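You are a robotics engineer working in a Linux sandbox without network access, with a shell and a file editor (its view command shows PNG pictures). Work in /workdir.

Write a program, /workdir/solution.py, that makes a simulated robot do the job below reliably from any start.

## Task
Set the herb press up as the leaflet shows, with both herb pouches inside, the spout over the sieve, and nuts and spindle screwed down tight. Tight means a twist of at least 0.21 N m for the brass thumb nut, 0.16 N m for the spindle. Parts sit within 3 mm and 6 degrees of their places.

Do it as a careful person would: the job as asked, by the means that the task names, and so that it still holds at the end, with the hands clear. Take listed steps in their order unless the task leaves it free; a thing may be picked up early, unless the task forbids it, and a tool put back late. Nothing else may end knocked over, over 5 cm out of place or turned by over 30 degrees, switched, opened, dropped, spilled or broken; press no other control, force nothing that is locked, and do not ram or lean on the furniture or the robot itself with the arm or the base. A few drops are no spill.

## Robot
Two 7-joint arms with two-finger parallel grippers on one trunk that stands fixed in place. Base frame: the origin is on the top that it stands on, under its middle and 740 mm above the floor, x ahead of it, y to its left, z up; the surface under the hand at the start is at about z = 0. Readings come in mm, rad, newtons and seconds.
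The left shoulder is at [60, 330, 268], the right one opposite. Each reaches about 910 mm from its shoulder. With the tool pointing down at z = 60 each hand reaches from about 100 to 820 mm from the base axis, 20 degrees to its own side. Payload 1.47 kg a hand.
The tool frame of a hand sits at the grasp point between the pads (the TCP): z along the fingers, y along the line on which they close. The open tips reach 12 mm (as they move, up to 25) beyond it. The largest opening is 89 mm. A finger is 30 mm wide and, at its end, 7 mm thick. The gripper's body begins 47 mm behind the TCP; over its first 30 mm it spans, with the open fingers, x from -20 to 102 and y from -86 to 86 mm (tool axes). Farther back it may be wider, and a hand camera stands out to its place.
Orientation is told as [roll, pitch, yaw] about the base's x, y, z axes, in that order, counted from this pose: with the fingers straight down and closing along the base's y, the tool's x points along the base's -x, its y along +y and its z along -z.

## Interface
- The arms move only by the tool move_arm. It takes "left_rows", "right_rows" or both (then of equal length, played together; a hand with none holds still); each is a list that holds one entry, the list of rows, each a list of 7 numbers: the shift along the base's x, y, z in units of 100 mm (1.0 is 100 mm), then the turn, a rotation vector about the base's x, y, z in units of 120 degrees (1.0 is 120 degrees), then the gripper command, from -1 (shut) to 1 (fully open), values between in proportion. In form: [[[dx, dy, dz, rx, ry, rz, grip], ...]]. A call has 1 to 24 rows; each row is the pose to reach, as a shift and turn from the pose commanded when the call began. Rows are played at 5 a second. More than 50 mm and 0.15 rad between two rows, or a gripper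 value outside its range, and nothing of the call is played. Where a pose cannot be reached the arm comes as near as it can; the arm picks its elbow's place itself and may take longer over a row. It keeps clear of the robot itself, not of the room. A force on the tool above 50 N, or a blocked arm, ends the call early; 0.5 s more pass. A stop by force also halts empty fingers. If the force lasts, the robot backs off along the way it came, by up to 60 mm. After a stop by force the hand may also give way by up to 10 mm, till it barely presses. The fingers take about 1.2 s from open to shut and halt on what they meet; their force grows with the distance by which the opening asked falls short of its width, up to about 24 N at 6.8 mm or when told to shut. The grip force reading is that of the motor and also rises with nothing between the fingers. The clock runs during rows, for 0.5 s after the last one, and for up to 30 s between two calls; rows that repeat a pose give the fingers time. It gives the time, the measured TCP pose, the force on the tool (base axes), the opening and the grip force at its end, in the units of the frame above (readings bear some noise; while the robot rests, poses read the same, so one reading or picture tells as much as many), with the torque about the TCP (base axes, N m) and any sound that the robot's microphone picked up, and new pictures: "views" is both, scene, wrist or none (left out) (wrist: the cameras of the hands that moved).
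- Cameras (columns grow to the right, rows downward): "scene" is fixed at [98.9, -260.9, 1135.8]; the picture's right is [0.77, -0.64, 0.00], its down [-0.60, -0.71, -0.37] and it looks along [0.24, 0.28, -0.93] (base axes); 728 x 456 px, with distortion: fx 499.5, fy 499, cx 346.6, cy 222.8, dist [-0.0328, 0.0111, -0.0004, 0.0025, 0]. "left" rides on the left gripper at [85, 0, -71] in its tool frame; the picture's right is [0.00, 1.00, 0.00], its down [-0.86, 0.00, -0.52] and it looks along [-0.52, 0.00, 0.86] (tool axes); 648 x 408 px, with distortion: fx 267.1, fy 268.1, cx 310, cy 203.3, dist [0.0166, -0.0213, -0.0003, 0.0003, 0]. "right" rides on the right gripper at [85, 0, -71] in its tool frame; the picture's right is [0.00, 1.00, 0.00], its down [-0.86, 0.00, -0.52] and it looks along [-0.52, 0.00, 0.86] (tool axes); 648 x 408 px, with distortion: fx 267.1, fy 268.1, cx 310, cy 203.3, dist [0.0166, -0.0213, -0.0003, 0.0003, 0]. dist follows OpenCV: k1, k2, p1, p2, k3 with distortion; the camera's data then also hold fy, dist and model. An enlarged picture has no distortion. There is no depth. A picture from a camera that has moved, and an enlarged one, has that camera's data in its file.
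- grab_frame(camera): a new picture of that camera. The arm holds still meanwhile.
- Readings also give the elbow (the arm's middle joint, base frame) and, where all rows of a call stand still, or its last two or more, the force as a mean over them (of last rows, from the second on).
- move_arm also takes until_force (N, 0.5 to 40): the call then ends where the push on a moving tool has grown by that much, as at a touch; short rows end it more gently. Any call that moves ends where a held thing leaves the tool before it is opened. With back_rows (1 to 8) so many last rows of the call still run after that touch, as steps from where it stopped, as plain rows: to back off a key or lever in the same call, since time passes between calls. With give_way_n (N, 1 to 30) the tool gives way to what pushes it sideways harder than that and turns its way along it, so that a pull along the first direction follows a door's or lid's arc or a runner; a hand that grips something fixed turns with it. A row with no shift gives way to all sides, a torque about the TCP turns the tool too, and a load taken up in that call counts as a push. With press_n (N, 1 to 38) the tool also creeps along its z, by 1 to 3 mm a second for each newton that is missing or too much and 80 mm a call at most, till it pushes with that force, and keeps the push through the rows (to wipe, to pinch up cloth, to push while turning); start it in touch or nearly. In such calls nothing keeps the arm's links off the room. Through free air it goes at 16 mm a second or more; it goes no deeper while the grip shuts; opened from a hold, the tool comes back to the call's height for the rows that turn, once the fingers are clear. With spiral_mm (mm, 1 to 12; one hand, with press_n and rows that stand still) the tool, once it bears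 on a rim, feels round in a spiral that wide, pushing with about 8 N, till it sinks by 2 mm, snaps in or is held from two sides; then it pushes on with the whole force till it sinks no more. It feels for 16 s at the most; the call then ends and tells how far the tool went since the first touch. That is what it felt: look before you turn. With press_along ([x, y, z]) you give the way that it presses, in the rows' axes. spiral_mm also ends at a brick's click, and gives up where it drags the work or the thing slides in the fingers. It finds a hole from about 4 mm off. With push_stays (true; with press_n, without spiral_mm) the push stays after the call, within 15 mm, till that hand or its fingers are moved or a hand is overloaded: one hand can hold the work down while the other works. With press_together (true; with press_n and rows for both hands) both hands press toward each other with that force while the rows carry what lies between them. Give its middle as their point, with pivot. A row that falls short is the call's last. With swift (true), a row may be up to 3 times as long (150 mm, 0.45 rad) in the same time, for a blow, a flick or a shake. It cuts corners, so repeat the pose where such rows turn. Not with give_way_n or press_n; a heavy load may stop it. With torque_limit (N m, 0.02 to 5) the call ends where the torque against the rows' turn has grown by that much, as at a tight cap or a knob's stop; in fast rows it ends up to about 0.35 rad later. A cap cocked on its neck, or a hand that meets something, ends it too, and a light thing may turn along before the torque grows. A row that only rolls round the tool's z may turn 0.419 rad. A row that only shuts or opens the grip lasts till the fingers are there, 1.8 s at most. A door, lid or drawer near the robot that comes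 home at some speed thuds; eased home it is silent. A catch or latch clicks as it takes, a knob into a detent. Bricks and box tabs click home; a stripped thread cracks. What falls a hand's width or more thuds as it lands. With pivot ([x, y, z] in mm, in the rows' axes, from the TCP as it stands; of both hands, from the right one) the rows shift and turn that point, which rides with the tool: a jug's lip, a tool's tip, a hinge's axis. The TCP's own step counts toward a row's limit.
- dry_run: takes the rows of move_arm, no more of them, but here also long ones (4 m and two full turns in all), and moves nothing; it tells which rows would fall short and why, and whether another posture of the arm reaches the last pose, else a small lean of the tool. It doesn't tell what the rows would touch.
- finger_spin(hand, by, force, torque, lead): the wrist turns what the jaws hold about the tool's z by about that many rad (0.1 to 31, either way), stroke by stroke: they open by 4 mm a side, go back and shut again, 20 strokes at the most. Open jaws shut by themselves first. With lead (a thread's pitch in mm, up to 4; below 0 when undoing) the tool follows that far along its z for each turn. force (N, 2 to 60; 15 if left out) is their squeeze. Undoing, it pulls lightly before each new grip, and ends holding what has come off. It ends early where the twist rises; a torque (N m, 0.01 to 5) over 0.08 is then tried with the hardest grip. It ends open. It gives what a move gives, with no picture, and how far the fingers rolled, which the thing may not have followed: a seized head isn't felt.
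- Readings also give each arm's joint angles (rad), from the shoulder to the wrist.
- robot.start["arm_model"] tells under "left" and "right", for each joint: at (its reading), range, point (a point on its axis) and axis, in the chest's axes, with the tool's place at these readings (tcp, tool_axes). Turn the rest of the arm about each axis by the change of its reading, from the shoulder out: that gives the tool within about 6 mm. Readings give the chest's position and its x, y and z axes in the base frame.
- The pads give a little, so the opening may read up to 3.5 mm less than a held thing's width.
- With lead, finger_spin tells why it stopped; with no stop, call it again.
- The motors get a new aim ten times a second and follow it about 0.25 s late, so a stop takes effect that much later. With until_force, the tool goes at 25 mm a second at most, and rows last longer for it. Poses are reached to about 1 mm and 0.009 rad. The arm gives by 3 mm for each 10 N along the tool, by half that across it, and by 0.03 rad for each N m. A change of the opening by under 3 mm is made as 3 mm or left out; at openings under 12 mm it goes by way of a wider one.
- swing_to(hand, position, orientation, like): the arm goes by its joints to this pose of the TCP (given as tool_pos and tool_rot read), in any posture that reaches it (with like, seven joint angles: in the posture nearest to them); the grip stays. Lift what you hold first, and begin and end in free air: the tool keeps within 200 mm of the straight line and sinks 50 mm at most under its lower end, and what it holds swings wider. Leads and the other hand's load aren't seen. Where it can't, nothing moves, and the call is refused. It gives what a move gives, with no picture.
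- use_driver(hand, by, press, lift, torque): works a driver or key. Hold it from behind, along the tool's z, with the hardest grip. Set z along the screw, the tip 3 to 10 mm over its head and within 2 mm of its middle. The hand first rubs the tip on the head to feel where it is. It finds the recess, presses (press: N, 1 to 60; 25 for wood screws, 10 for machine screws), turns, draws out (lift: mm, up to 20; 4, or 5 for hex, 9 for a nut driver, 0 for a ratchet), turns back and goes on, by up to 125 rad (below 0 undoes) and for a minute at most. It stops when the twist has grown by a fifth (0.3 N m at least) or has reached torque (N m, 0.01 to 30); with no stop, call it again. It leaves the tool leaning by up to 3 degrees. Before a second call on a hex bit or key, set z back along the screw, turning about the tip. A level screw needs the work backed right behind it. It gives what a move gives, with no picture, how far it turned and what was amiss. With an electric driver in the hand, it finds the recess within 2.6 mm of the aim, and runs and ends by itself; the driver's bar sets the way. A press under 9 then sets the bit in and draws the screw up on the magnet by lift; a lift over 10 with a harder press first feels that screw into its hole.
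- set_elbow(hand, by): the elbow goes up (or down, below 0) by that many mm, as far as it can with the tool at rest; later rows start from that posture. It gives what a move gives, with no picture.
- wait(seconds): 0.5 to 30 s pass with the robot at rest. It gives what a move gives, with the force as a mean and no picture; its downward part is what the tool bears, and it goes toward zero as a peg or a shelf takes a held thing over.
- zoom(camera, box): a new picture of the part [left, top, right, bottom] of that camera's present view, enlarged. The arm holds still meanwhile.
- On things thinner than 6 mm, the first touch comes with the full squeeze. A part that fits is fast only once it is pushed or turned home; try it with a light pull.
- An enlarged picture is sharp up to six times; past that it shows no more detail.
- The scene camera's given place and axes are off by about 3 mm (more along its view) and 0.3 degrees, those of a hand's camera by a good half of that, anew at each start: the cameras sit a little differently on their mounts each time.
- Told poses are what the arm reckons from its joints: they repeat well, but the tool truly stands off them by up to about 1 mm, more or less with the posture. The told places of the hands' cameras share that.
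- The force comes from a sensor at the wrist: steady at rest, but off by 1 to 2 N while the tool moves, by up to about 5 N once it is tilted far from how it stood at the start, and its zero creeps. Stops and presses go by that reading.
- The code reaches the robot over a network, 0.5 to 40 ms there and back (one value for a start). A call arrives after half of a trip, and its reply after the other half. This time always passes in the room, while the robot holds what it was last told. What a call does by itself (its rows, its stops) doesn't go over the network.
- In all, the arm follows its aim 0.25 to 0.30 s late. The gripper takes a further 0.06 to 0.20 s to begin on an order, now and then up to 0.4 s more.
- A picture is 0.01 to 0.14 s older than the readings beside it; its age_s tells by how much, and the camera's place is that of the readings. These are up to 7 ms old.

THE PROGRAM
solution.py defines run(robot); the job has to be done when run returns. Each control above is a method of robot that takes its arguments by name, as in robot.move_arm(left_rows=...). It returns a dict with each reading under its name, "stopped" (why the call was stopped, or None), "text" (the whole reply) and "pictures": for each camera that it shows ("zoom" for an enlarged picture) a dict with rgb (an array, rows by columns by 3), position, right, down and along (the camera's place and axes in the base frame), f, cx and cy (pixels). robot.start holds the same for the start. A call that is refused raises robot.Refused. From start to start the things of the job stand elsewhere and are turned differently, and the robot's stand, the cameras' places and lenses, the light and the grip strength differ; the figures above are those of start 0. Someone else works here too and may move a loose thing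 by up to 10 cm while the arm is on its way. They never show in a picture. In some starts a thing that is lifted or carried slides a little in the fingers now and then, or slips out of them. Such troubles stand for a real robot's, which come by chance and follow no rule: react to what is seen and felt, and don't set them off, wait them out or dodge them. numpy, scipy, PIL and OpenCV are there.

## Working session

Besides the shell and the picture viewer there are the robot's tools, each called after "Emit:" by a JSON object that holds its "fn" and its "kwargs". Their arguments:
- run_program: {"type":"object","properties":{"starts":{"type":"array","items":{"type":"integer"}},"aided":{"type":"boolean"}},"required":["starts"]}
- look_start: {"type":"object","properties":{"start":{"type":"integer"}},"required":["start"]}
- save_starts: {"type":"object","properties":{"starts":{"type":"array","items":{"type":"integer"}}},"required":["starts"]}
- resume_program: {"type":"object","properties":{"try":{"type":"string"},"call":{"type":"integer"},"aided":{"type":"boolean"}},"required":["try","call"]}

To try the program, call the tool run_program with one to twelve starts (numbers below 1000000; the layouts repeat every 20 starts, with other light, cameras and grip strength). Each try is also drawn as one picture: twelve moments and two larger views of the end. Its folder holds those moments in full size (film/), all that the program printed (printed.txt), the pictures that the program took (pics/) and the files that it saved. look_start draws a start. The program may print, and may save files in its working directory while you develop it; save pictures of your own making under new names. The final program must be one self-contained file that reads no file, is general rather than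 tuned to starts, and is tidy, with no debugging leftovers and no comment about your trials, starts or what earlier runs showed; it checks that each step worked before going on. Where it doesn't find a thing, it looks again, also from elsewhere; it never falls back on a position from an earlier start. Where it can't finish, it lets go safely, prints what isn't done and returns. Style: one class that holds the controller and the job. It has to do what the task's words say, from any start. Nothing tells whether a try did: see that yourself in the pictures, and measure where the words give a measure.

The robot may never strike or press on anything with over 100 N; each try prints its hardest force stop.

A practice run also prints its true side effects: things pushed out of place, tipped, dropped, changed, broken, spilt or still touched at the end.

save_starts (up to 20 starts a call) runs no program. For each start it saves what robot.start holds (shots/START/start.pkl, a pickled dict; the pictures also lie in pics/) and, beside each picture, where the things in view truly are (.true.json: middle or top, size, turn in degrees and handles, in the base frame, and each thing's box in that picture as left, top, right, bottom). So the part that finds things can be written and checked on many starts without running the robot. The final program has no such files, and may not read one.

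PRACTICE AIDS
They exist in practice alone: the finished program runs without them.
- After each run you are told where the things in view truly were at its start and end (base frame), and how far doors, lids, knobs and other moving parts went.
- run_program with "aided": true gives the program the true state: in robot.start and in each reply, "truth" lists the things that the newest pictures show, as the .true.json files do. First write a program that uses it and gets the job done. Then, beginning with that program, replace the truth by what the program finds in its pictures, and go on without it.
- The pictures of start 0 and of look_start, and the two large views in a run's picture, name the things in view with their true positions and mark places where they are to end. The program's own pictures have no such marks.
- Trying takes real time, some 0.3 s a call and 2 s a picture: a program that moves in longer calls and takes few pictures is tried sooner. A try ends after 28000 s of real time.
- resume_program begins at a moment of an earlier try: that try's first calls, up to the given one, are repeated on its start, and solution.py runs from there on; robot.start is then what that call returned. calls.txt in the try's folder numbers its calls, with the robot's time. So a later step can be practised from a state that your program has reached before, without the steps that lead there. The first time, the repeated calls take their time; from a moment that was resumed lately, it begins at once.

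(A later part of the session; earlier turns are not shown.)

Emit:
{"fn": "run_program", "kwargs": {"starts": [124,125,126,127,128,129,130,131,132,133,134,135]}}

```text
start 124: the program ran to its end; ended at 1009 s after 564 calls; force stops 0; side effects: none; picture: runs/041_start124/film.png
truly, at the start (base frame, mm): white beaker middle [513.0, 263.0, 18.0], turned -100.0 degrees; red sieve middle [424.0, 308.0, 11.0], turned -168.0 degrees; drip pan middle [378.0, 213.0, 12.0], turned -88.0 degrees; drain disc middle [506.0, 160.0, 5.0], turned -51.0 degrees; perforated sleeve middle [648.0, 80.0, 31.0], turned -28.0 degrees; herb pouch middle [176.0, -2.0, 10.0], turned -17.0 degrees; herb pouch middle [179.0, 209.0, 10.0], turned 81.0 degrees; white plunger middle [410.0, -277.0, 18.0], turned 74.0 degrees; green crossbar middle [333.0, -394.0, 8.0], turned -157.0 degrees; brass thumb nut middle [486.0, -245.0, 38.0], turned 90.0 degrees; brass thumb nut middle [486.0, -295.0, 38.0], turned 90.0 degrees; spindle middle [143.0, -238.0, 23.0], turned 94.0 degrees; press frame middle [369.0, -60.0, 95.0], turned -90.0 degrees; press leaflet middle [634.0, -316.0, 133.0], turned -88.0 degrees
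truly, at the end (base frame, mm): white beaker middle [317.0, -60.0, 33.0], turned -159.0 degrees; red sieve middle [318.0, -60.0, 52.0], turned 106.0 degrees; drip pan middle [380.0, -60.0, 78.0], turned -87.0 degrees; drain disc middle [396.0, -59.0, 74.0], turned -49.0 degrees; perforated sleeve middle [395.0, -59.0, 101.0], turned -27.0 degrees; herb pouch middle [397.0, -59.0, 89.0], turned -43.0 degrees; herb pouch middle [395.0, -60.0, 109.0], turned 85.0 degrees; white plunger middle [396.0, -60.0, 137.0], turned 114.0 degrees; green crossbar middle [396.0, -60.0, 173.0], turned -90.0 degrees; brass thumb nut middle [396.0, 8.0, 189.0], turned -5.0 degrees; brass thumb nut middle [396.0, -128.0, 189.0], turned -29.0 degrees; spindle middle [396.0, -60.0, 200.0], turned -176.0 degrees; press frame middle [368.0, -60.0, 95.0], turned -90.0 degrees; press leaflet middle [634.0, -316.0, 133.0], turned -88.0 degrees
beaker: the fingers do not get down round it
beaker: it is no longer where it was
pouch 2: the left arm was stopped in row 6 (left hand): the held thing left the tool; the commanded pose is now the measured one
The herb press is set up and screwed down tight.

start 125: the program ran to its end; ended at 1119 s after 591 calls; force stops 0; side effects: none; picture: runs/041_start125/film.png
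truly, at the start (base frame, mm): white beaker middle [198.0, 30.0, 18.0], turned -123.0 degrees; red sieve middle [263.0, 135.0, 11.0], turned 97.0 degrees; drip pan middle [572.0, 7.0, 12.0], turned 104.0 degrees; drain disc middle [522.0, 325.0, 5.0], turned -146.0 degrees; perforated sleeve middle [388.0, 122.0, 31.0], turned 178.0 degrees; herb pouch middle [493.0, 175.0, 10.0], turned 106.0 degrees; herb pouch middle [196.0, 306.0, 10.0], turned 155.0 degrees; white plunger middle [187.0, -108.0, 18.0], turned -51.0 degrees; green crossbar middle [256.0, -296.0, 8.0], turned 5.0 degrees; brass thumb nut middle [486.0, -245.0, 38.0], turned 90.0 degrees; brass thumb nut middle [486.0, -295.0, 38.0], turned 90.0 degrees; spindle middle [385.0, -377.0, 23.0], turned -2.0 degrees; press frame middle [369.0, -60.0, 95.0], turned -90.0 degrees; press leaflet middle [637.0, -294.0, 133.0], turned -90.0 degrees
truly, at the end (base frame, mm): white beaker middle [318.0, -60.0, 33.0], turned -125.0 degrees; red sieve middle [318.0, -61.0, 52.0], turned 77.0 degrees; drip pan middle [380.0, -60.0, 78.0], turned -90.0 degrees; drain disc middle [396.0, -60.0, 74.0], turned 155.0 degrees; perforated sleeve middle [397.0, -60.0, 101.0], turned 179.0 degrees; herb pouch middle [396.0, -60.0, 89.0], turned 63.0 degrees; herb pouch middle [395.0, -60.0, 109.0], turned 93.0 degrees; white plunger middle [396.0, -60.0, 137.0], turned -31.0 degrees; green crossbar middle [396.0, -59.0, 173.0], turned -90.0 degrees; brass thumb nut middle [396.0, -128.0, 189.0], turned -176.0 degrees; brass thumb nut middle [396.0, 8.0, 189.0], turned 135.0 degrees; spindle middle [396.0, -59.0, 200.0], turned -177.0 degrees; press frame middle [368.0, -60.0, 95.0], turned -90.0 degrees; press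 leaflet middle [637.0, -294.0, 133.0], turned -90.0 degrees
beaker: it is no longer where it was
The herb press is set up and screwed down tight.

start 126: the program ran to its end; ended at 980 s after 516 calls; force stops 0; side effects: none; picture: runs/041_start126/film.png
truly, at the start (base frame, mm): white beaker middle [346.0, 281.0, 18.0], turned -79.0 degrees; red sieve middle [208.0, 30.0, 11.0], turned -28.0 degrees; drip pan middle [335.0, 126.0, 12.0], turned 101.0 degrees; drain disc middle [115.0, 172.0, 5.0], turned 49.0 degrees; perforated sleeve middle [346.0, -221.0, 31.0], turned 95.0 degrees; herb pouch middle [423.0, 289.0, 10.0], turned -87.0 degrees; herb pouch middle [510.0, 159.0, 10.0], turned 177.0 degrees; white plunger middle [192.0, -119.0, 18.0], turned 156.0 degrees; green crossbar middle [303.0, -319.0, 8.0], turned -172.0 degrees; brass thumb nut middle [486.0, -245.0, 38.0], turned 90.0 degrees; brass thumb nut middle [485.0, -295.0, 38.0], turned 97.0 degrees; spindle middle [503.0, -8.0, 23.0], turned 162.0 degrees; press frame middle [369.0, -60.0, 95.0], turned -90.0 degrees
truly, at the end (base frame, mm): white beaker middle [318.0, -60.0, 33.0], turned 81.0 degrees; red sieve middle [318.0, -59.0, 52.0], turned -68.0 degrees; drip pan middle [381.0, -60.0, 78.0], turned -89.0 degrees; drain disc middle [396.0, -61.0, 74.0], turned 48.0 degrees; perforated sleeve middle [396.0, -60.0, 101.0], turned 114.0 degrees; herb pouch middle [398.0, -60.0, 89.0], turned -146.0 degrees; herb pouch middle [397.0, -59.0, 109.0], turned 160.0 degrees; white plunger middle [397.0, -60.0, 137.0], turned 156.0 degrees; green crossbar middle [397.0, -60.0, 173.0], turned -90.0 degrees; brass thumb nut middle [396.0, -128.0,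 189.0], turned -28.0 degrees; brass thumb nut middle [396.0, 8.0, 189.0], turned -148.0 degrees; spindle middle [397.0, -60.0, 200.0], turned 123.0 degrees; press frame middle [369.0, -60.0, 95.0], turned -90.0 degrees; press leaflet middle [637.0, -353.0, 133.0], turned -91.0 degrees
The herb press is set up and screwed down tight.

start 127: the program ran to its end; ended at 1313 s after 697 calls; force stops 0; side effects: none; picture: runs/041_start127/film.png
truly, at the start (base frame, mm): white beaker middle [203.0, -142.0, 18.0], turned -153.0 degrees; red sieve middle [238.0, 287.0, 11.0], turned 172.0 degrees; drip pan middle [416.0, 133.0, 12.0], turned -49.0 degrees; drain disc middle [246.0, 121.0, 5.0], turned -63.0 degrees; herb pouch middle [430.0, 284.0, 10.0], turned 173.0 degrees; herb pouch middle [564.0, 189.0, 10.0], turned -152.0 degrees; white plunger middle [177.0, -324.0, 18.0], turned 15.0 degrees; green crossbar middle [343.0, -223.0, 8.0], turned -178.0 degrees; brass thumb nut middle [486.0, -245.0, 38.0], turned 90.0 degrees; brass thumb nut middle [486.0, -295.0, 38.0], turned 90.0 degrees; spindle middle [588.0, -11.0, 23.0], turned -162.0 degrees; press frame middle [369.0, -60.0, 95.0], turned -90.0 degrees; press leaflet middle [636.0, -346.0, 133.0], turned -92.0 degrees
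truly, at the end (base frame, mm): white beaker middle [317.0, -60.0, 33.0], turned 9.0 degrees; red sieve middle [317.0, -59.0, 52.0], turned -130.0 degrees; drip pan middle [380.0, -60.0, 78.0], turned -90.0 degrees; drain disc middle [395.0, -60.0, 74.0], turned -105.0 degrees; perforated sleeve middle [395.0, -60.0, 101.0], turned 157.0 degrees; herb pouch middle [395.0, -61.0, 89.0], turned 158.0 degrees; herb pouch middle [396.0, -60.0, 109.0], turned -172.0 degrees; white plunger middle [395.0, -60.0, 137.0], turned -74.0 degrees; green crossbar middle [397.0, -61.0, 173.0], turned -90.0 degrees; brass thumb nut middle [396.0, 8.0, 189.0], turned 17.0 degrees; brass thumb nut middle [396.0, -128.0, 189.0], turned -178.0 degrees; spindle middle [397.0, -61.0, 200.0], turned 123.0 degrees; press frame middle [369.0, -60.0, 95.0], turned -90.0 degrees; press leaflet middle [636.0, -346.0, 133.0], turned -92.0 degrees
beaker: it is no longer where it was
pouch 1: the left arm was stopped in row 6 (left hand): the held thing left the tool; the commanded pose is now the measured one
plunger: the right arm was stopped in row 8 (right hand): the held thing left the tool; the commanded pose is now the measured one
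The herb press is set up and screwed down tight.

start 128: the program ran to its end; ended at 1178 s after 637 calls; force stops 0; side effects: none; picture: runs/041_start128/film.png
truly, at the start (base frame, mm): white beaker middle [342.0, 345.0, 18.0], turned 179.0 degrees; red sieve middle [125.0, 175.0, 11.0], turned 34.0 degrees; drip pan middle [323.0, 146.0, 12.0], turned -11.0 degrees; drain disc middle [268.0, 304.0, 5.0], turned 101.0 degrees; perforated sleeve middle [437.0, 158.0, 31.0], turned 156.0 degrees; herb pouch middle [597.0, 79.0, 10.0], turned -118.0 degrees; herb pouch middle [161.0, 82.0, 10.0], turned 5.0 degrees; white plunger middle [86.0, -100.0, 18.0], turned -143.0 degrees; green crossbar middle [326.0, -458.0, 8.0], turned 67.0 degrees; brass thumb nut middle [436.0, -295.0, 38.0], turned 90.0 degrees; brass thumb nut middle [436.0, -345.0, 38.0], turned 90.0 degrees; spindle middle [448.0, -38.0, 23.0], turned 172.0 degrees; press frame middle [319.0, -110.0, 95.0], turned -90.0 degrees; press leaflet middle [585.0, -383.0, 133.0], turned -89.0 degrees
truly, at the end (base frame, mm): white beaker middle [268.0, -110.0, 33.0], turned -45.0 degrees; red sieve middle [267.0, -111.0, 52.0], turned -46.0 degrees; drip pan middle [330.0, -110.0, 78.0], turned -90.0 degrees; drain disc middle [345.0, -109.0, 74.0], turned 20.0 degrees; perforated sleeve middle [345.0, -110.0, 101.0], turned 157.0 degrees; herb pouch middle [346.0, -109.0, 89.0], turned -176.0 degrees; herb pouch middle [345.0, -110.0, 109.0], turned -19.0 degrees; white plunger middle [346.0, -110.0, 137.0], turned -162.0 degrees; green crossbar middle [346.0, -109.0, 173.0], turned 90.0 degrees; brass thumb nut middle [346.0, -42.0, 189.0], turned 27.0 degrees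; brass thumb nut middle [346.0, -178.0, 189.0], turned 149.0 degrees; spindle middle [346.0, -109.0, 200.0], turned 63.0 degrees; press leaflet middle [585.0, -383.0, 133.0], turned -89.0 degrees; press frame middle [319.0, -110.0, 95.0], turned -90.0 degrees
sleeve: the fingers do not get down round it
sleeve: it is no longer where it was
plunger: the left arm was stopped in row 7 (left hand): the held thing left the tool; the commanded pose is now the measured one
nut 2: the right arm was stopped in row 17 (right hand): the held thing left the tool; the commanded pose is now the measured one
The herb press is set up and screwed down tight.

start 129: the program ran to its end; ended at 1034 s after 593 calls; force stops 0; side effects: none; picture: runs/041_start129/film.png
truly, at the start (base frame, mm): white beaker middle [123.0, 49.0, 18.0], turned -99.0 degrees; red sieve middle [338.0, 365.0, 11.0], turned 60.0 degrees; drip pan middle [286.0, 196.0, 12.0], turned -84.0 degrees; drain disc middle [93.0, 155.0, 5.0], turned -45.0 degrees; perforated sleeve middle [411.0, 141.0, 31.0], turned 137.0 degrees; herb pouch middle [415.0, 28.0, 10.0], turned -36.0 degrees; herb pouch middle [537.0, 134.0, 10.0], turned -94.0 degrees; white plunger middle [101.0, -36.0, 18.0], turned 33.0 degrees; green crossbar middle [233.0, -240.0, 8.0], turned -163.0 degrees; brass thumb nut middle [386.0, -195.0, 38.0], turned 90.0 degrees; brass thumb nut middle [386.0, -245.0, 38.0], turned 90.0 degrees; spindle middle [369.0, -372.0, 23.0], turned -28.0 degrees; press leaflet middle [536.0, -276.0, 133.0], turned -91.0 degrees; press frame middle [269.0, -10.0, 95.0], turned -90.0 degrees
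truly, at the end (base frame, mm): white beaker middle [217.0, -10.0, 33.0], turned 75.0 degrees; red sieve middle [216.0, -9.0, 52.0], turned -60.0 degrees; drip pan middle [280.0, -10.0, 78.0], turned -91.0 degrees; perforated sleeve middle [295.0, -10.0, 101.0], turned 132.0 degrees; herb pouch middle [294.0, -9.0, 89.0], turned 25.0 degrees; herb pouch middle [296.0, -11.0, 109.0], turned -55.0 degrees; white plunger middle [295.0, -10.0, 137.0], turned -7.0 degrees; green crossbar middle [296.0, -10.0, 173.0], turned 90.0 degrees; brass thumb nut middle [296.0, 58.0, 189.0], turned 118.0 degrees; brass thumb nut middle [296.0, -78.0, 189.0], turned -122.0 degrees; spindle middle [296.0, -10.0, 200.0], turned -37.0 degrees; press leaflet middle [536.0, -276.0, 133.0], turned -91.0 degrees; blue header sign middle [391.0, -635.0, 47.0], turned -90.0 degrees; stepped side middle [321.0, -639.0, 76.0], turned 0.0 degrees; press frame middle [268.0, -10.0, 95.0], turned -90.0 degrees
beaker: it slipped while it was lifted
The herb press is set up and screwed down tight.

start 130: the program ran to its end; ended at 1178 s after 611 calls; force stops 0; side effects: none; picture: runs/041_start130/film.png
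truly, at the start (base frame, mm): white beaker middle [427.0, 262.0, 18.0], turned -105.0 degrees; red sieve middle [123.0, 201.0, 11.0], turned -124.0 degrees; drip pan middle [297.0, 194.0, 12.0], turned -71.0 degrees; drain disc middle [275.0, 359.0, 5.0], turned -38.0 degrees; perforated sleeve middle [425.0, 133.0, 31.0], turned -70.0 degrees; herb pouch middle [523.0, 205.0, 10.0], turned -72.0 degrees; herb pouch middle [616.0, 270.0, 10.0], turned -155.0 degrees; white plunger middle [206.0, -234.0, 18.0], turned -119.0 degrees; green crossbar middle [142.0, 20.0, 8.0], turned 116.0 degrees; brass thumb nut middle [436.0, -195.0, 38.0], turned 90.0 degrees; brass thumb nut middle [436.0, -245.0, 38.0], turned 90.0 degrees; spindle middle [288.0, -380.0, 23.0], turned -137.0 degrees; press frame middle [319.0, -10.0, 95.0], turned -90.0 degrees; press leaflet middle [578.0, -250.0, 133.0], turned -93.0 degrees
truly, at the end (base frame, mm): white beaker middle [267.0, -11.0, 33.0], turned -144.0 degrees; red sieve middle [267.0, -11.0, 52.0], turned -64.0 degrees; drip pan middle [330.0, -10.0, 78.0], turned -89.0 degrees; drain disc middle [345.0, -10.0, 74.0], turned -58.0 degrees; perforated sleeve middle [346.0, -9.0, 101.0], turned -51.0 degrees; herb pouch middle [346.0, -9.0, 89.0], turned -70.0 degrees; herb pouch middle [346.0, -10.0, 109.0], turned 148.0 degrees; white plunger middle [346.0, -10.0, 137.0], turned -119.0 degrees; green crossbar middle [346.0, -9.0, 173.0], turned 90.0 degrees; brass thumb nut middle [346.0, 58.0, 189.0], turned 117.0 degrees; brass thumb nut middle [346.0, -78.0, 189.0], turned -175.0 degrees; spindle middle [346.0, -9.0, 200.0], turned 64.0 degrees; press leaflet middle [578.0, -250.0, 133.0], turned -93.0 degrees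; press frame middle [318.0, -10.0, 95.0], turned -90.0 degrees
The herb press is set up and screwed down tight.

start 131: the program ran to its end; ended at 1060 s after 578 calls; force stops 0; side effects: none; picture: runs/041_start131/film.png
truly, at the start (base frame, mm): white beaker middle [444.0, 113.0, 18.0], turned -135.0 degrees; red sieve middle [115.0, -1.0, 11.0], turned -53.0 degrees; drip pan middle [277.0, 84.0, 12.0], turned -62.0 degrees; drain disc middle [234.0, 235.0, 5.0], turned 12.0 degrees; perforated sleeve middle [570.0, 8.0, 31.0], turned -116.0 degrees; herb pouch middle [469.0, -124.0, 10.0], turned -103.0 degrees; herb pouch middle [334.0, 331.0, 10.0], turned 117.0 degrees; white plunger middle [129.0, -216.0, 18.0], turned -116.0 degrees; green crossbar middle [232.0, -315.0, 8.0], turned -72.0 degrees; brass thumb nut middle [386.0, -295.0, 38.0], turned 90.0 degrees; brass thumb nut middle [386.0, -345.0, 38.0], turned 90.0 degrees; spindle middle [356.0, -431.0, 23.0], turned 14.0 degrees; press frame middle [269.0, -110.0, 95.0], turned -90.0 degrees; press leaflet middle [526.0, -400.0, 133.0], turned -89.0 degrees
truly, at the end (base frame, mm): white beaker middle [217.0, -111.0, 33.0], turned 65.0 degrees; red sieve middle [217.0, -111.0, 52.0], turned -53.0 degrees; drip pan middle [280.0, -110.0, 78.0], turned -90.0 degrees; perforated sleeve middle [296.0, -110.0, 101.0], turned 4.0 degrees; herb pouch middle [295.0, -111.0, 109.0], turned -83.0 degrees; herb pouch middle [296.0, -110.0, 89.0], turned 102.0 degrees; white plunger middle [296.0, -111.0, 137.0], turned -16.0 degrees; green crossbar middle [296.0, -110.0, 173.0], turned -90.0 degrees; brass thumb nut middle [296.0, -178.0, 189.0], turned 177.0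 degrees; brass thumb nut middle [296.0, -42.0, 189.0], turned 36.0 degrees; spindle middle [296.0, -110.0, 200.0], turned -176.0 degrees; press leaflet middle [526.0, -400.0, 133.0], turned -89.0 degrees; press frame middle [268.0, -110.0, 95.0], turned -90.0 degrees
The herb press is set up and screwed down tight.

start 132: the program ran to its end; ended at 1256 s after 699 calls; force stops 0; side effects: none; picture: runs/041_start132/film.png
truly, at the start (base frame, mm): white beaker middle [674.0, 48.0, 18.0], turned 86.0 degrees; red sieve middle [272.0, 204.0, 11.0], turned -32.0 degrees; drip pan middle [395.0, 99.0, 12.0], turned -83.0 degrees; drain disc middle [123.0, 148.0, 5.0], turned 127.0 degrees; perforated sleeve middle [524.0, 27.0, 31.0], turned 142.0 degrees; herb pouch middle [353.0, 275.0, 10.0], turned -149.0 degrees; herb pouch middle [612.0, 245.0, 10.0], turned 29.0 degrees; white plunger middle [284.0, -223.0, 18.0], turned -113.0 degrees; green crossbar middle [350.0, -317.0, 8.0], turned 17.0 degrees; brass thumb nut middle [486.0, -245.0, 38.0], turned 90.0 degrees; brass thumb nut middle [486.0, -295.0, 38.0], turned 90.0 degrees; spindle middle [486.0, -350.0, 48.0], turned 90.0 degrees; press frame middle [369.0, -60.0, 95.0], turned -90.0 degrees; press leaflet middle [648.0, -320.0, 133.0], turned -91.0 degrees
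truly, at the end (base frame, mm): white beaker middle [318.0, -60.0, 33.0], turned 46.0 degrees; red sieve middle [318.0, -60.0, 52.0], turned 139.0 degrees; drip pan middle [380.0, -60.0, 78.0], turned -91.0 degrees; drain disc middle [395.0, -60.0, 74.0], turned 87.0 degrees; perforated sleeve middle [396.0, -59.0, 101.0], turned 122.0 degrees; herb pouch middle [395.0, -59.0, 89.0], turned 172.0 degrees; herb pouch middle [396.0, -59.0, 109.0], turned -63.0 degrees; white plunger middle [396.0, -59.0, 137.0], turned -33.0 degrees; green crossbar middle [396.0, -59.0, 173.0], turned 90.0 degrees; brass thumb nut middle [396.0, -128.0, 189.0], turned 79.0 degrees; brass thumb nut middle [396.0, 8.0, 189.0], turned 155.0 degrees; spindle middle [396.0, -59.0, 200.0], turned -177.0 degrees; press leaflet middle [648.0, -320.0, 133.0], turned -91.0 degrees; blue header sign middle [491.0, -685.0, 47.0], turned -90.0 degrees; stepped side middle [421.0, -689.0, 76.0], turned 0.0 degrees; stepped side middle [351.0, -689.0, 76.0], turned 0.0 degrees
sieve: the right arm was stopped in row 4 (right hand): the held thing left the tool; the commanded pose is now the measured one
sieve: the left arm was stopped in row 8 (left hand): the held thing left the tool; the commanded pose is now the measured one
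pouch 2: the left arm was stopped in row 6 (left hand): the held thing left the tool; the commanded pose is now the measured one
The herb press is set up and screwed down tight.

start 133: the program ran to its end; ended at 1001 s after 557 calls; force stops 0; side effects: none; picture: runs/041_start133/film.png
truly, at the start (base frame, mm): white beaker middle [497.0, 112.0, 18.0], turned -66.0 degrees; red sieve middle [77.0, 153.0, 11.0], turned 121.0 degrees; drip pan middle [349.0, 250.0, 12.0], turned -40.0 degrees; drain disc middle [186.0, 443.0, 5.0], turned -142.0 degrees; perforated sleeve middle [513.0, 210.0, 31.0], turned -116.0 degrees; herb pouch middle [501.0, 335.0, 10.0], turned 165.0 degrees; herb pouch middle [441.0, 410.0, 10.0], turned -32.0 degrees; white plunger middle [165.0, 165.0, 18.0], turned -27.0 degrees; green crossbar middle [266.0, -263.0, 8.0], turned 3.0 degrees; brass thumb nut middle [436.0, -145.0, 38.0], turned 90.0 degrees; brass thumb nut middle [436.0, -195.0, 38.0], turned 90.0 degrees; spindle middle [322.0, -147.0, 23.0], turned -9.0 degrees; press frame middle [319.0, 40.0, 95.0], turned -90.0 degrees; press leaflet middle [584.0, -222.0, 133.0], turned -94.0 degrees
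truly, at the end (base frame, mm): white beaker middle [267.0, 40.0, 33.0], turned -127.0 degrees; red sieve middle [267.0, 39.0, 52.0], turned -159.0 degrees; drip pan middle [330.0, 40.0, 78.0], turned -90.0 degrees; drain disc middle [345.0, 40.0, 74.0], turned 117.0 degrees; perforated sleeve middle [346.0, 40.0, 101.0], turned -137.0 degrees; herb pouch middle [346.0, 41.0, 89.0], turned 128.0 degrees; herb pouch middle [345.0, 41.0, 109.0], turned -92.0 degrees; white plunger middle [346.0, 39.0, 137.0], turned -7.0 degrees; green crossbar middle [346.0, 40.0, 173.0], turned -90.0 degrees; brass thumb nut middle [346.0, 108.0, 189.0], turned 115.0 degrees; brass thumb nut middle [346.0, -28.0, 189.0], turned 2.0 degrees; spindle middle [346.0, 40.0, 200.0], turned 84.0 degrees; press leaflet middle [584.0, -222.0, 133.0], turned -94.0 degrees; press frame middle [318.0, 40.0, 95.0], turned -90.0 degrees
The herb press is set up and screwed down tight.

start 134: the program ran to its end; ended at 985 s after 508 calls; force stops 0; side effects: none; picture: runs/041_start134/film.png
truly, at the start (base frame, mm): white beaker middle [255.0, 230.0, 18.0], turned -109.0 degrees; drip pan middle [362.0, 171.0, 12.0], turned -10.0 degrees; drain disc middle [486.0, 253.0, 5.0], turned 63.0 degrees; perforated sleeve middle [583.0, -33.0, 31.0], turned -24.0 degrees; herb pouch middle [563.0, 127.0, 10.0], turned -142.0 degrees; herb pouch middle [515.0, 342.0, 10.0], turned -99.0 degrees; white plunger middle [286.0, -255.0, 18.0], turned -1.0 degrees; green crossbar middle [400.0, -320.0, 8.0], turned 100.0 degrees; brass thumb nut middle [486.0, -245.0, 38.0], turned 90.0 degrees; brass thumb nut middle [486.0, -295.0, 38.0], turned 90.0 degrees; spindle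 middle [483.0, -500.0, 23.0], turned -105.0 degrees; press frame middle [369.0, -60.0, 95.0], turned -90.0 degrees; press leaflet middle [643.0, -325.0, 133.0], turned -89.0 degrees
truly, at the end (base frame, mm): white beaker middle [317.0, -60.0, 33.0], turned 31.0 degrees; red sieve middle [317.0, -60.0, 52.0], turned 128.0 degrees; drip pan middle [380.0, -60.0, 78.0], turned -90.0 degrees; drain disc middle [396.0, -60.0, 74.0], turned 64.0 degrees; perforated sleeve middle [395.0, -60.0, 101.0], turned -24.0 degrees; herb pouch middle [395.0, -59.0, 109.0], turned -146.0 degrees; herb pouch middle [395.0, -62.0, 89.0], turned -103.0 degrees; white plunger middle [395.0, -60.0, 137.0], turned -21.0 degrees; green crossbar middle [395.0, -61.0, 173.0], turned 90.0 degrees; brass thumb nut middle [396.0, 8.0, 189.0], turned 26.0 degrees; brass thumb nut middle [396.0, -128.0, 189.0], turned 166.0 degrees; spindle middle [395.0, -61.0, 200.0], turned 4.0 degrees; press leaflet middle [643.0, -325.0, 133.0], turned -89.0 degrees; stepped side middle [421.0, -689.0, 76.0], turned 0.0 degrees; blue header sign middle [491.0, -685.0, 47.0], turned -90.0 degrees; stepped side middle [351.0, -689.0, 76.0], turned 0.0 degrees
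pan: it is no longer where it was
The herb press is set up and screwed down tight.

start 135: the program ran to its end; ended at 1522 s after 827 calls; force stops 0; side effects: none; picture: runs/041_start135/film.png
truly, at the start (base frame, mm): white beaker middle [380.0, 74.0, 18.0], turned 63.0 degrees; red sieve middle [577.0, -64.0, 11.0], turned 178.0 degrees; drip pan middle [482.0, 247.0, 12.0], turned 75.0 degrees; drain disc middle [248.0, 286.0, 5.0], turned 83.0 degrees; perforated sleeve middle [502.0, -55.0, 31.0], turned -99.0 degrees; herb pouch middle [449.0, 128.0, 10.0], turned -88.0 degrees; herb pouch middle [275.0, 63.0, 10.0], turned 95.0 degrees; white plunger middle [172.0, -178.0, 18.0], turned -76.0 degrees; green crossbar middle [233.0, -422.0, 8.0], turned 70.0 degrees; brass thumb nut middle [436.0, -295.0, 38.0], turned 90.0 degrees; brass thumb nut middle [436.0, -345.0, 38.0], turned 90.0 degrees; spindle middle [358.0, -293.0, 23.0], turned 137.0 degrees; press frame middle [319.0, -110.0, 95.0], turned -90.0 degrees; press leaflet middle [599.0, -378.0, 133.0], turned -90.0 degrees
truly, at the end (base frame, mm): white beaker middle [268.0, -110.0, 33.0], turned -173.0 degrees; red sieve middle [269.0, -110.0, 52.0], turned 178.0 degrees; drip pan middle [330.0, -110.0, 78.0], turned -89.0 degrees; drain disc middle [347.0, -110.0, 74.0], turned -36.0 degrees; perforated sleeve middle [346.0, -110.0, 101.0], turned -148.0 degrees; herb pouch middle [347.0, -111.0, 89.0], turned -119.0 degrees; herb pouch middle [347.0, -109.0, 109.0], turned 92.0 degrees; white plunger middle [345.0, -111.0, 137.0], turned 114.0 degrees; green crossbar middle [346.0, -109.0, 173.0], turned 90.0 degrees; brass thumb nut middle [346.0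, -42.0, 189.0], turned -58.0 degrees; brass thumb nut middle [346.0, -178.0, 189.0], turned 164.0 degrees; spindle middle [346.0, -109.0, 200.0], turned 3.0 degrees; press leaflet middle [599.0, -378.0, 133.0], turned -90.0 degrees; press frame middle [318.0, -110.0, 95.0], turned -90.0 degrees
sleeve: the right arm was stopped in row 5 (right hand): the held thing left the tool; the commanded pose is now the measured one
sleeve: it does not sit right
plunger: the right arm was stopped in row 5 (right hand): the held thing left the tool; the commanded pose is now the measured one
plunger: the left arm was stopped in row 4 (left hand): the held thing left the tool; the commanded pose is now the measured one
plunger: the right arm was stopped in row 5 (right hand): the held thing left the tool; the commanded pose is now the measured one
The herb press is set up and screwed down tight.
```

```bash
cd /workdir; cmp solution.py /tmp/final_041.py && cmp solution.py runs/041_start135/solution.py && echo same; for s in $(seq 124 135); do echo -n "$s slips: "; grep -c "left the tool\|slipped" runs/041_start$s/printed.txt; done; python - <<'E'
import cv2,numpy as np
ims=[]
for s in range(124,136):
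    im=cv2.imread(f'/workdir/runs/041_start{s}/film.png')[400:600,960:1280]
    im=cv2.resize(im,(480,300),interpolation=cv2.INTER_CUBIC); cv2.putText(im,str(s),(400,290),0,0.9,(0,255,255),2); ims.append(im)
cv2.imwrite('/workdir/dev/a.png',np.vstack([np.hstack(ims[i:i+3]) for i in range(0,12,3)]))
E
for s in $(seq 124 135); do echo -n "$s finger_spin calls: "; grep -c finger_spin runs/041_start$s/calls.txt; done
```

```text
same
124 slips: 1
125 slips: 0
126 slips: 0
127 slips: 2
128 slips: 2
129 slips: 1
130 slips: 0
131 slips: 0
132 slips: 3
133 slips: 0
134 slips: 0
135 slips: 4
124 finger_spin calls: 3
125 finger_spin calls: 3
126 finger_spin calls: 3
127 finger_spin calls: 3
128 finger_spin calls: 3
129 finger_spin calls: 3
130 finger_spin calls: 3
131 finger_spin calls: 3
132 finger_spin calls: 3
133 finger_spin calls: 3
134 finger_spin calls: 3
135 finger_spin calls: 3
```

View /workdir/dev/a.png

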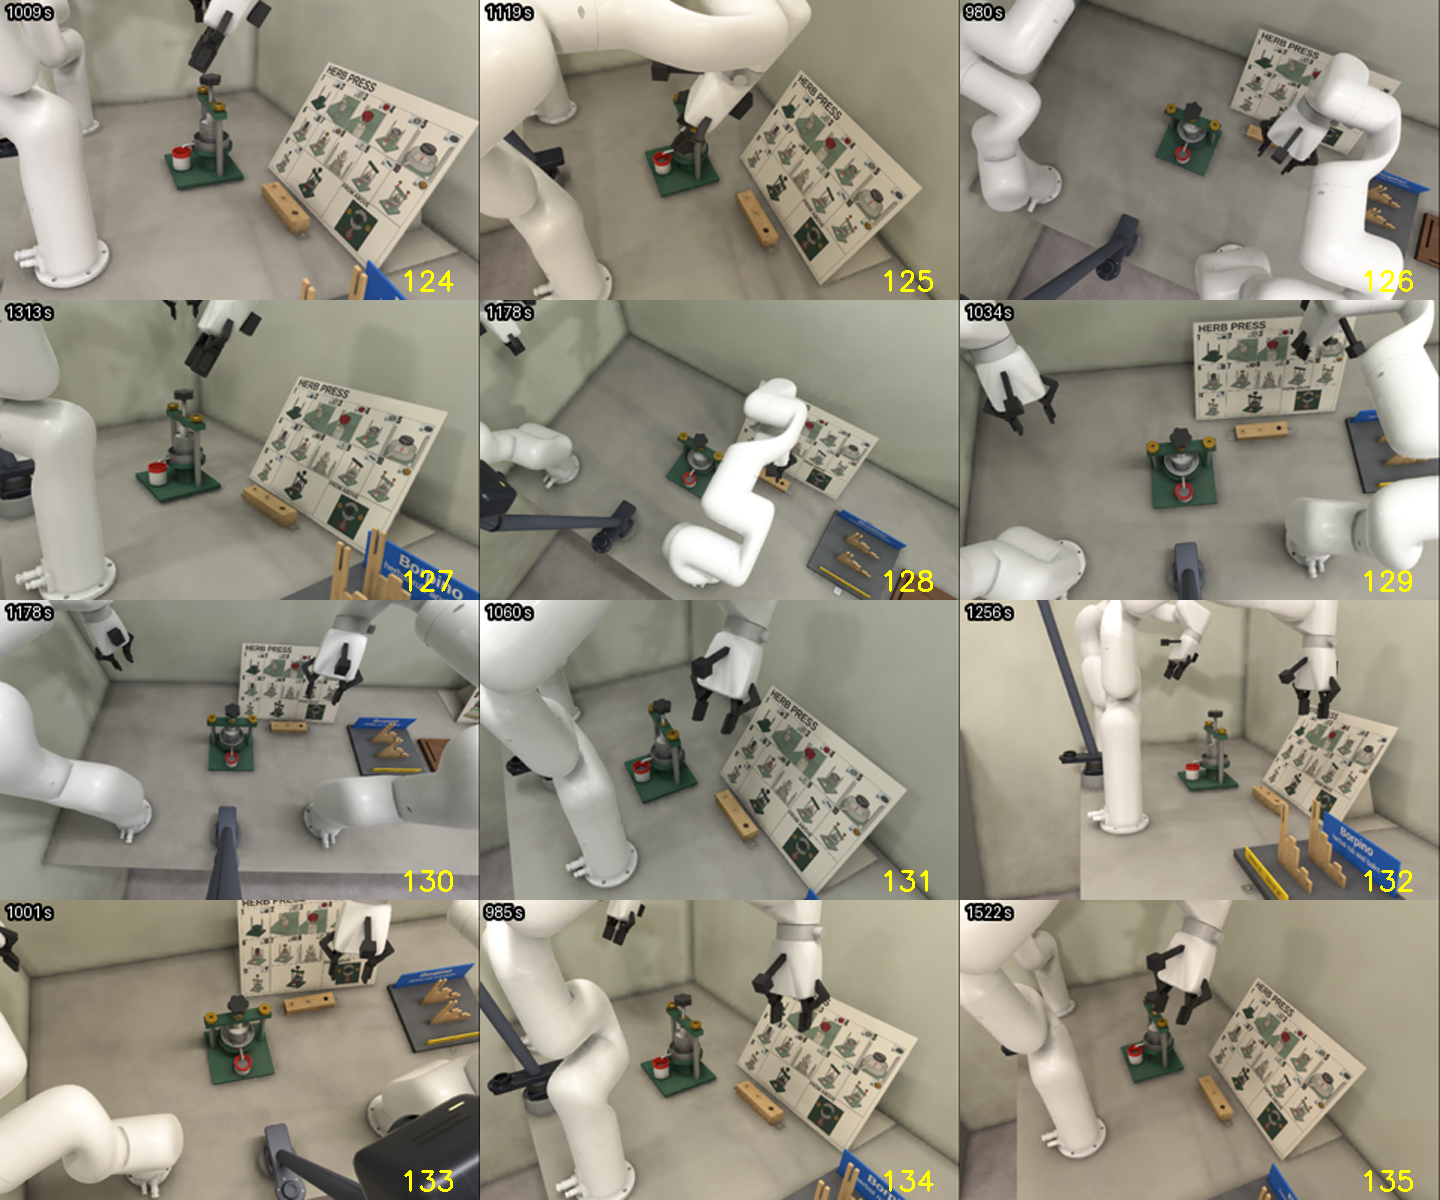

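View /workdir/runs/041_start135/film.png

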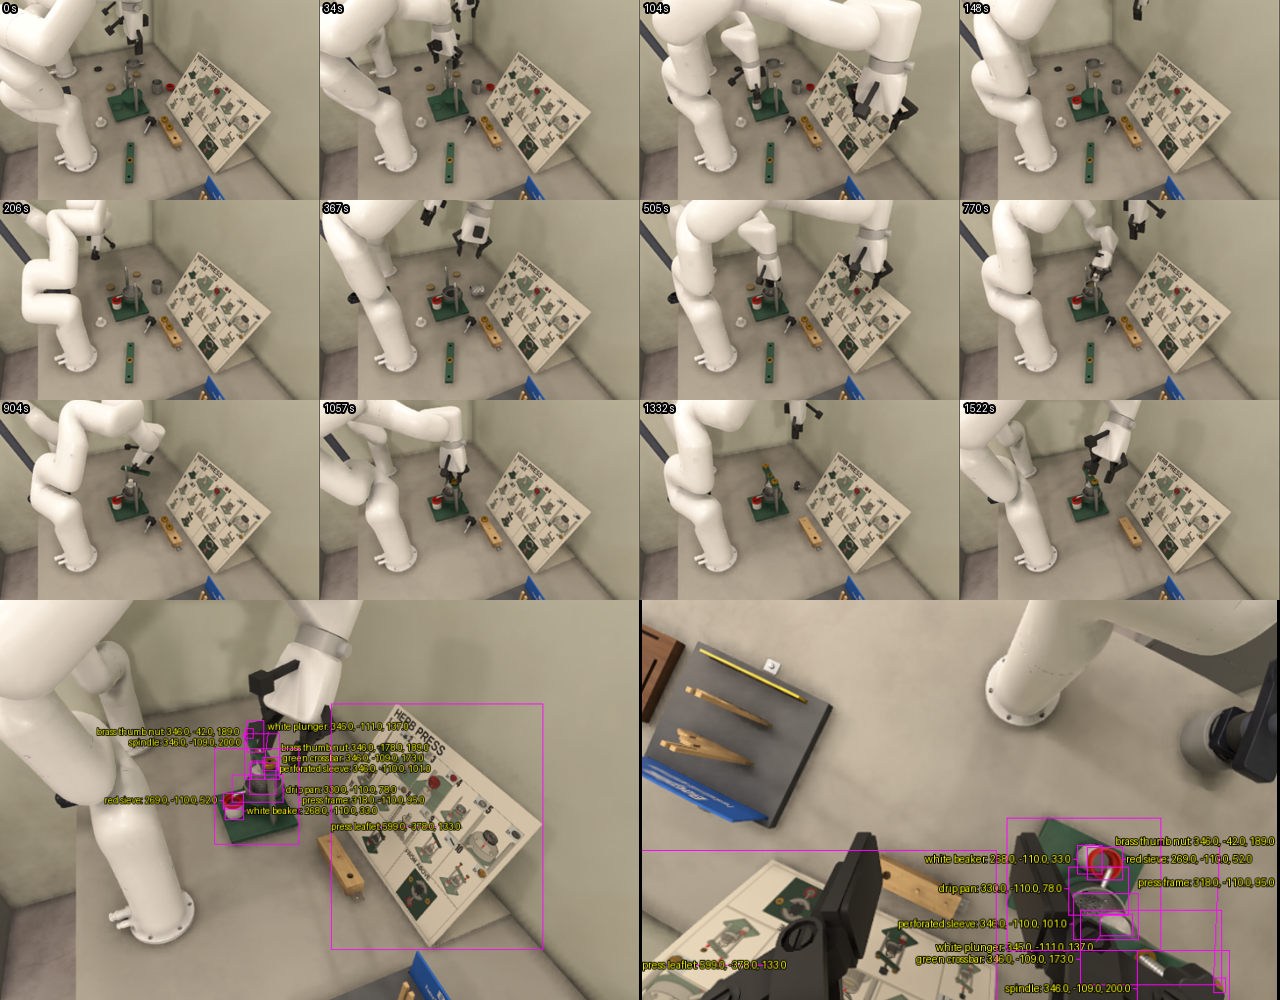

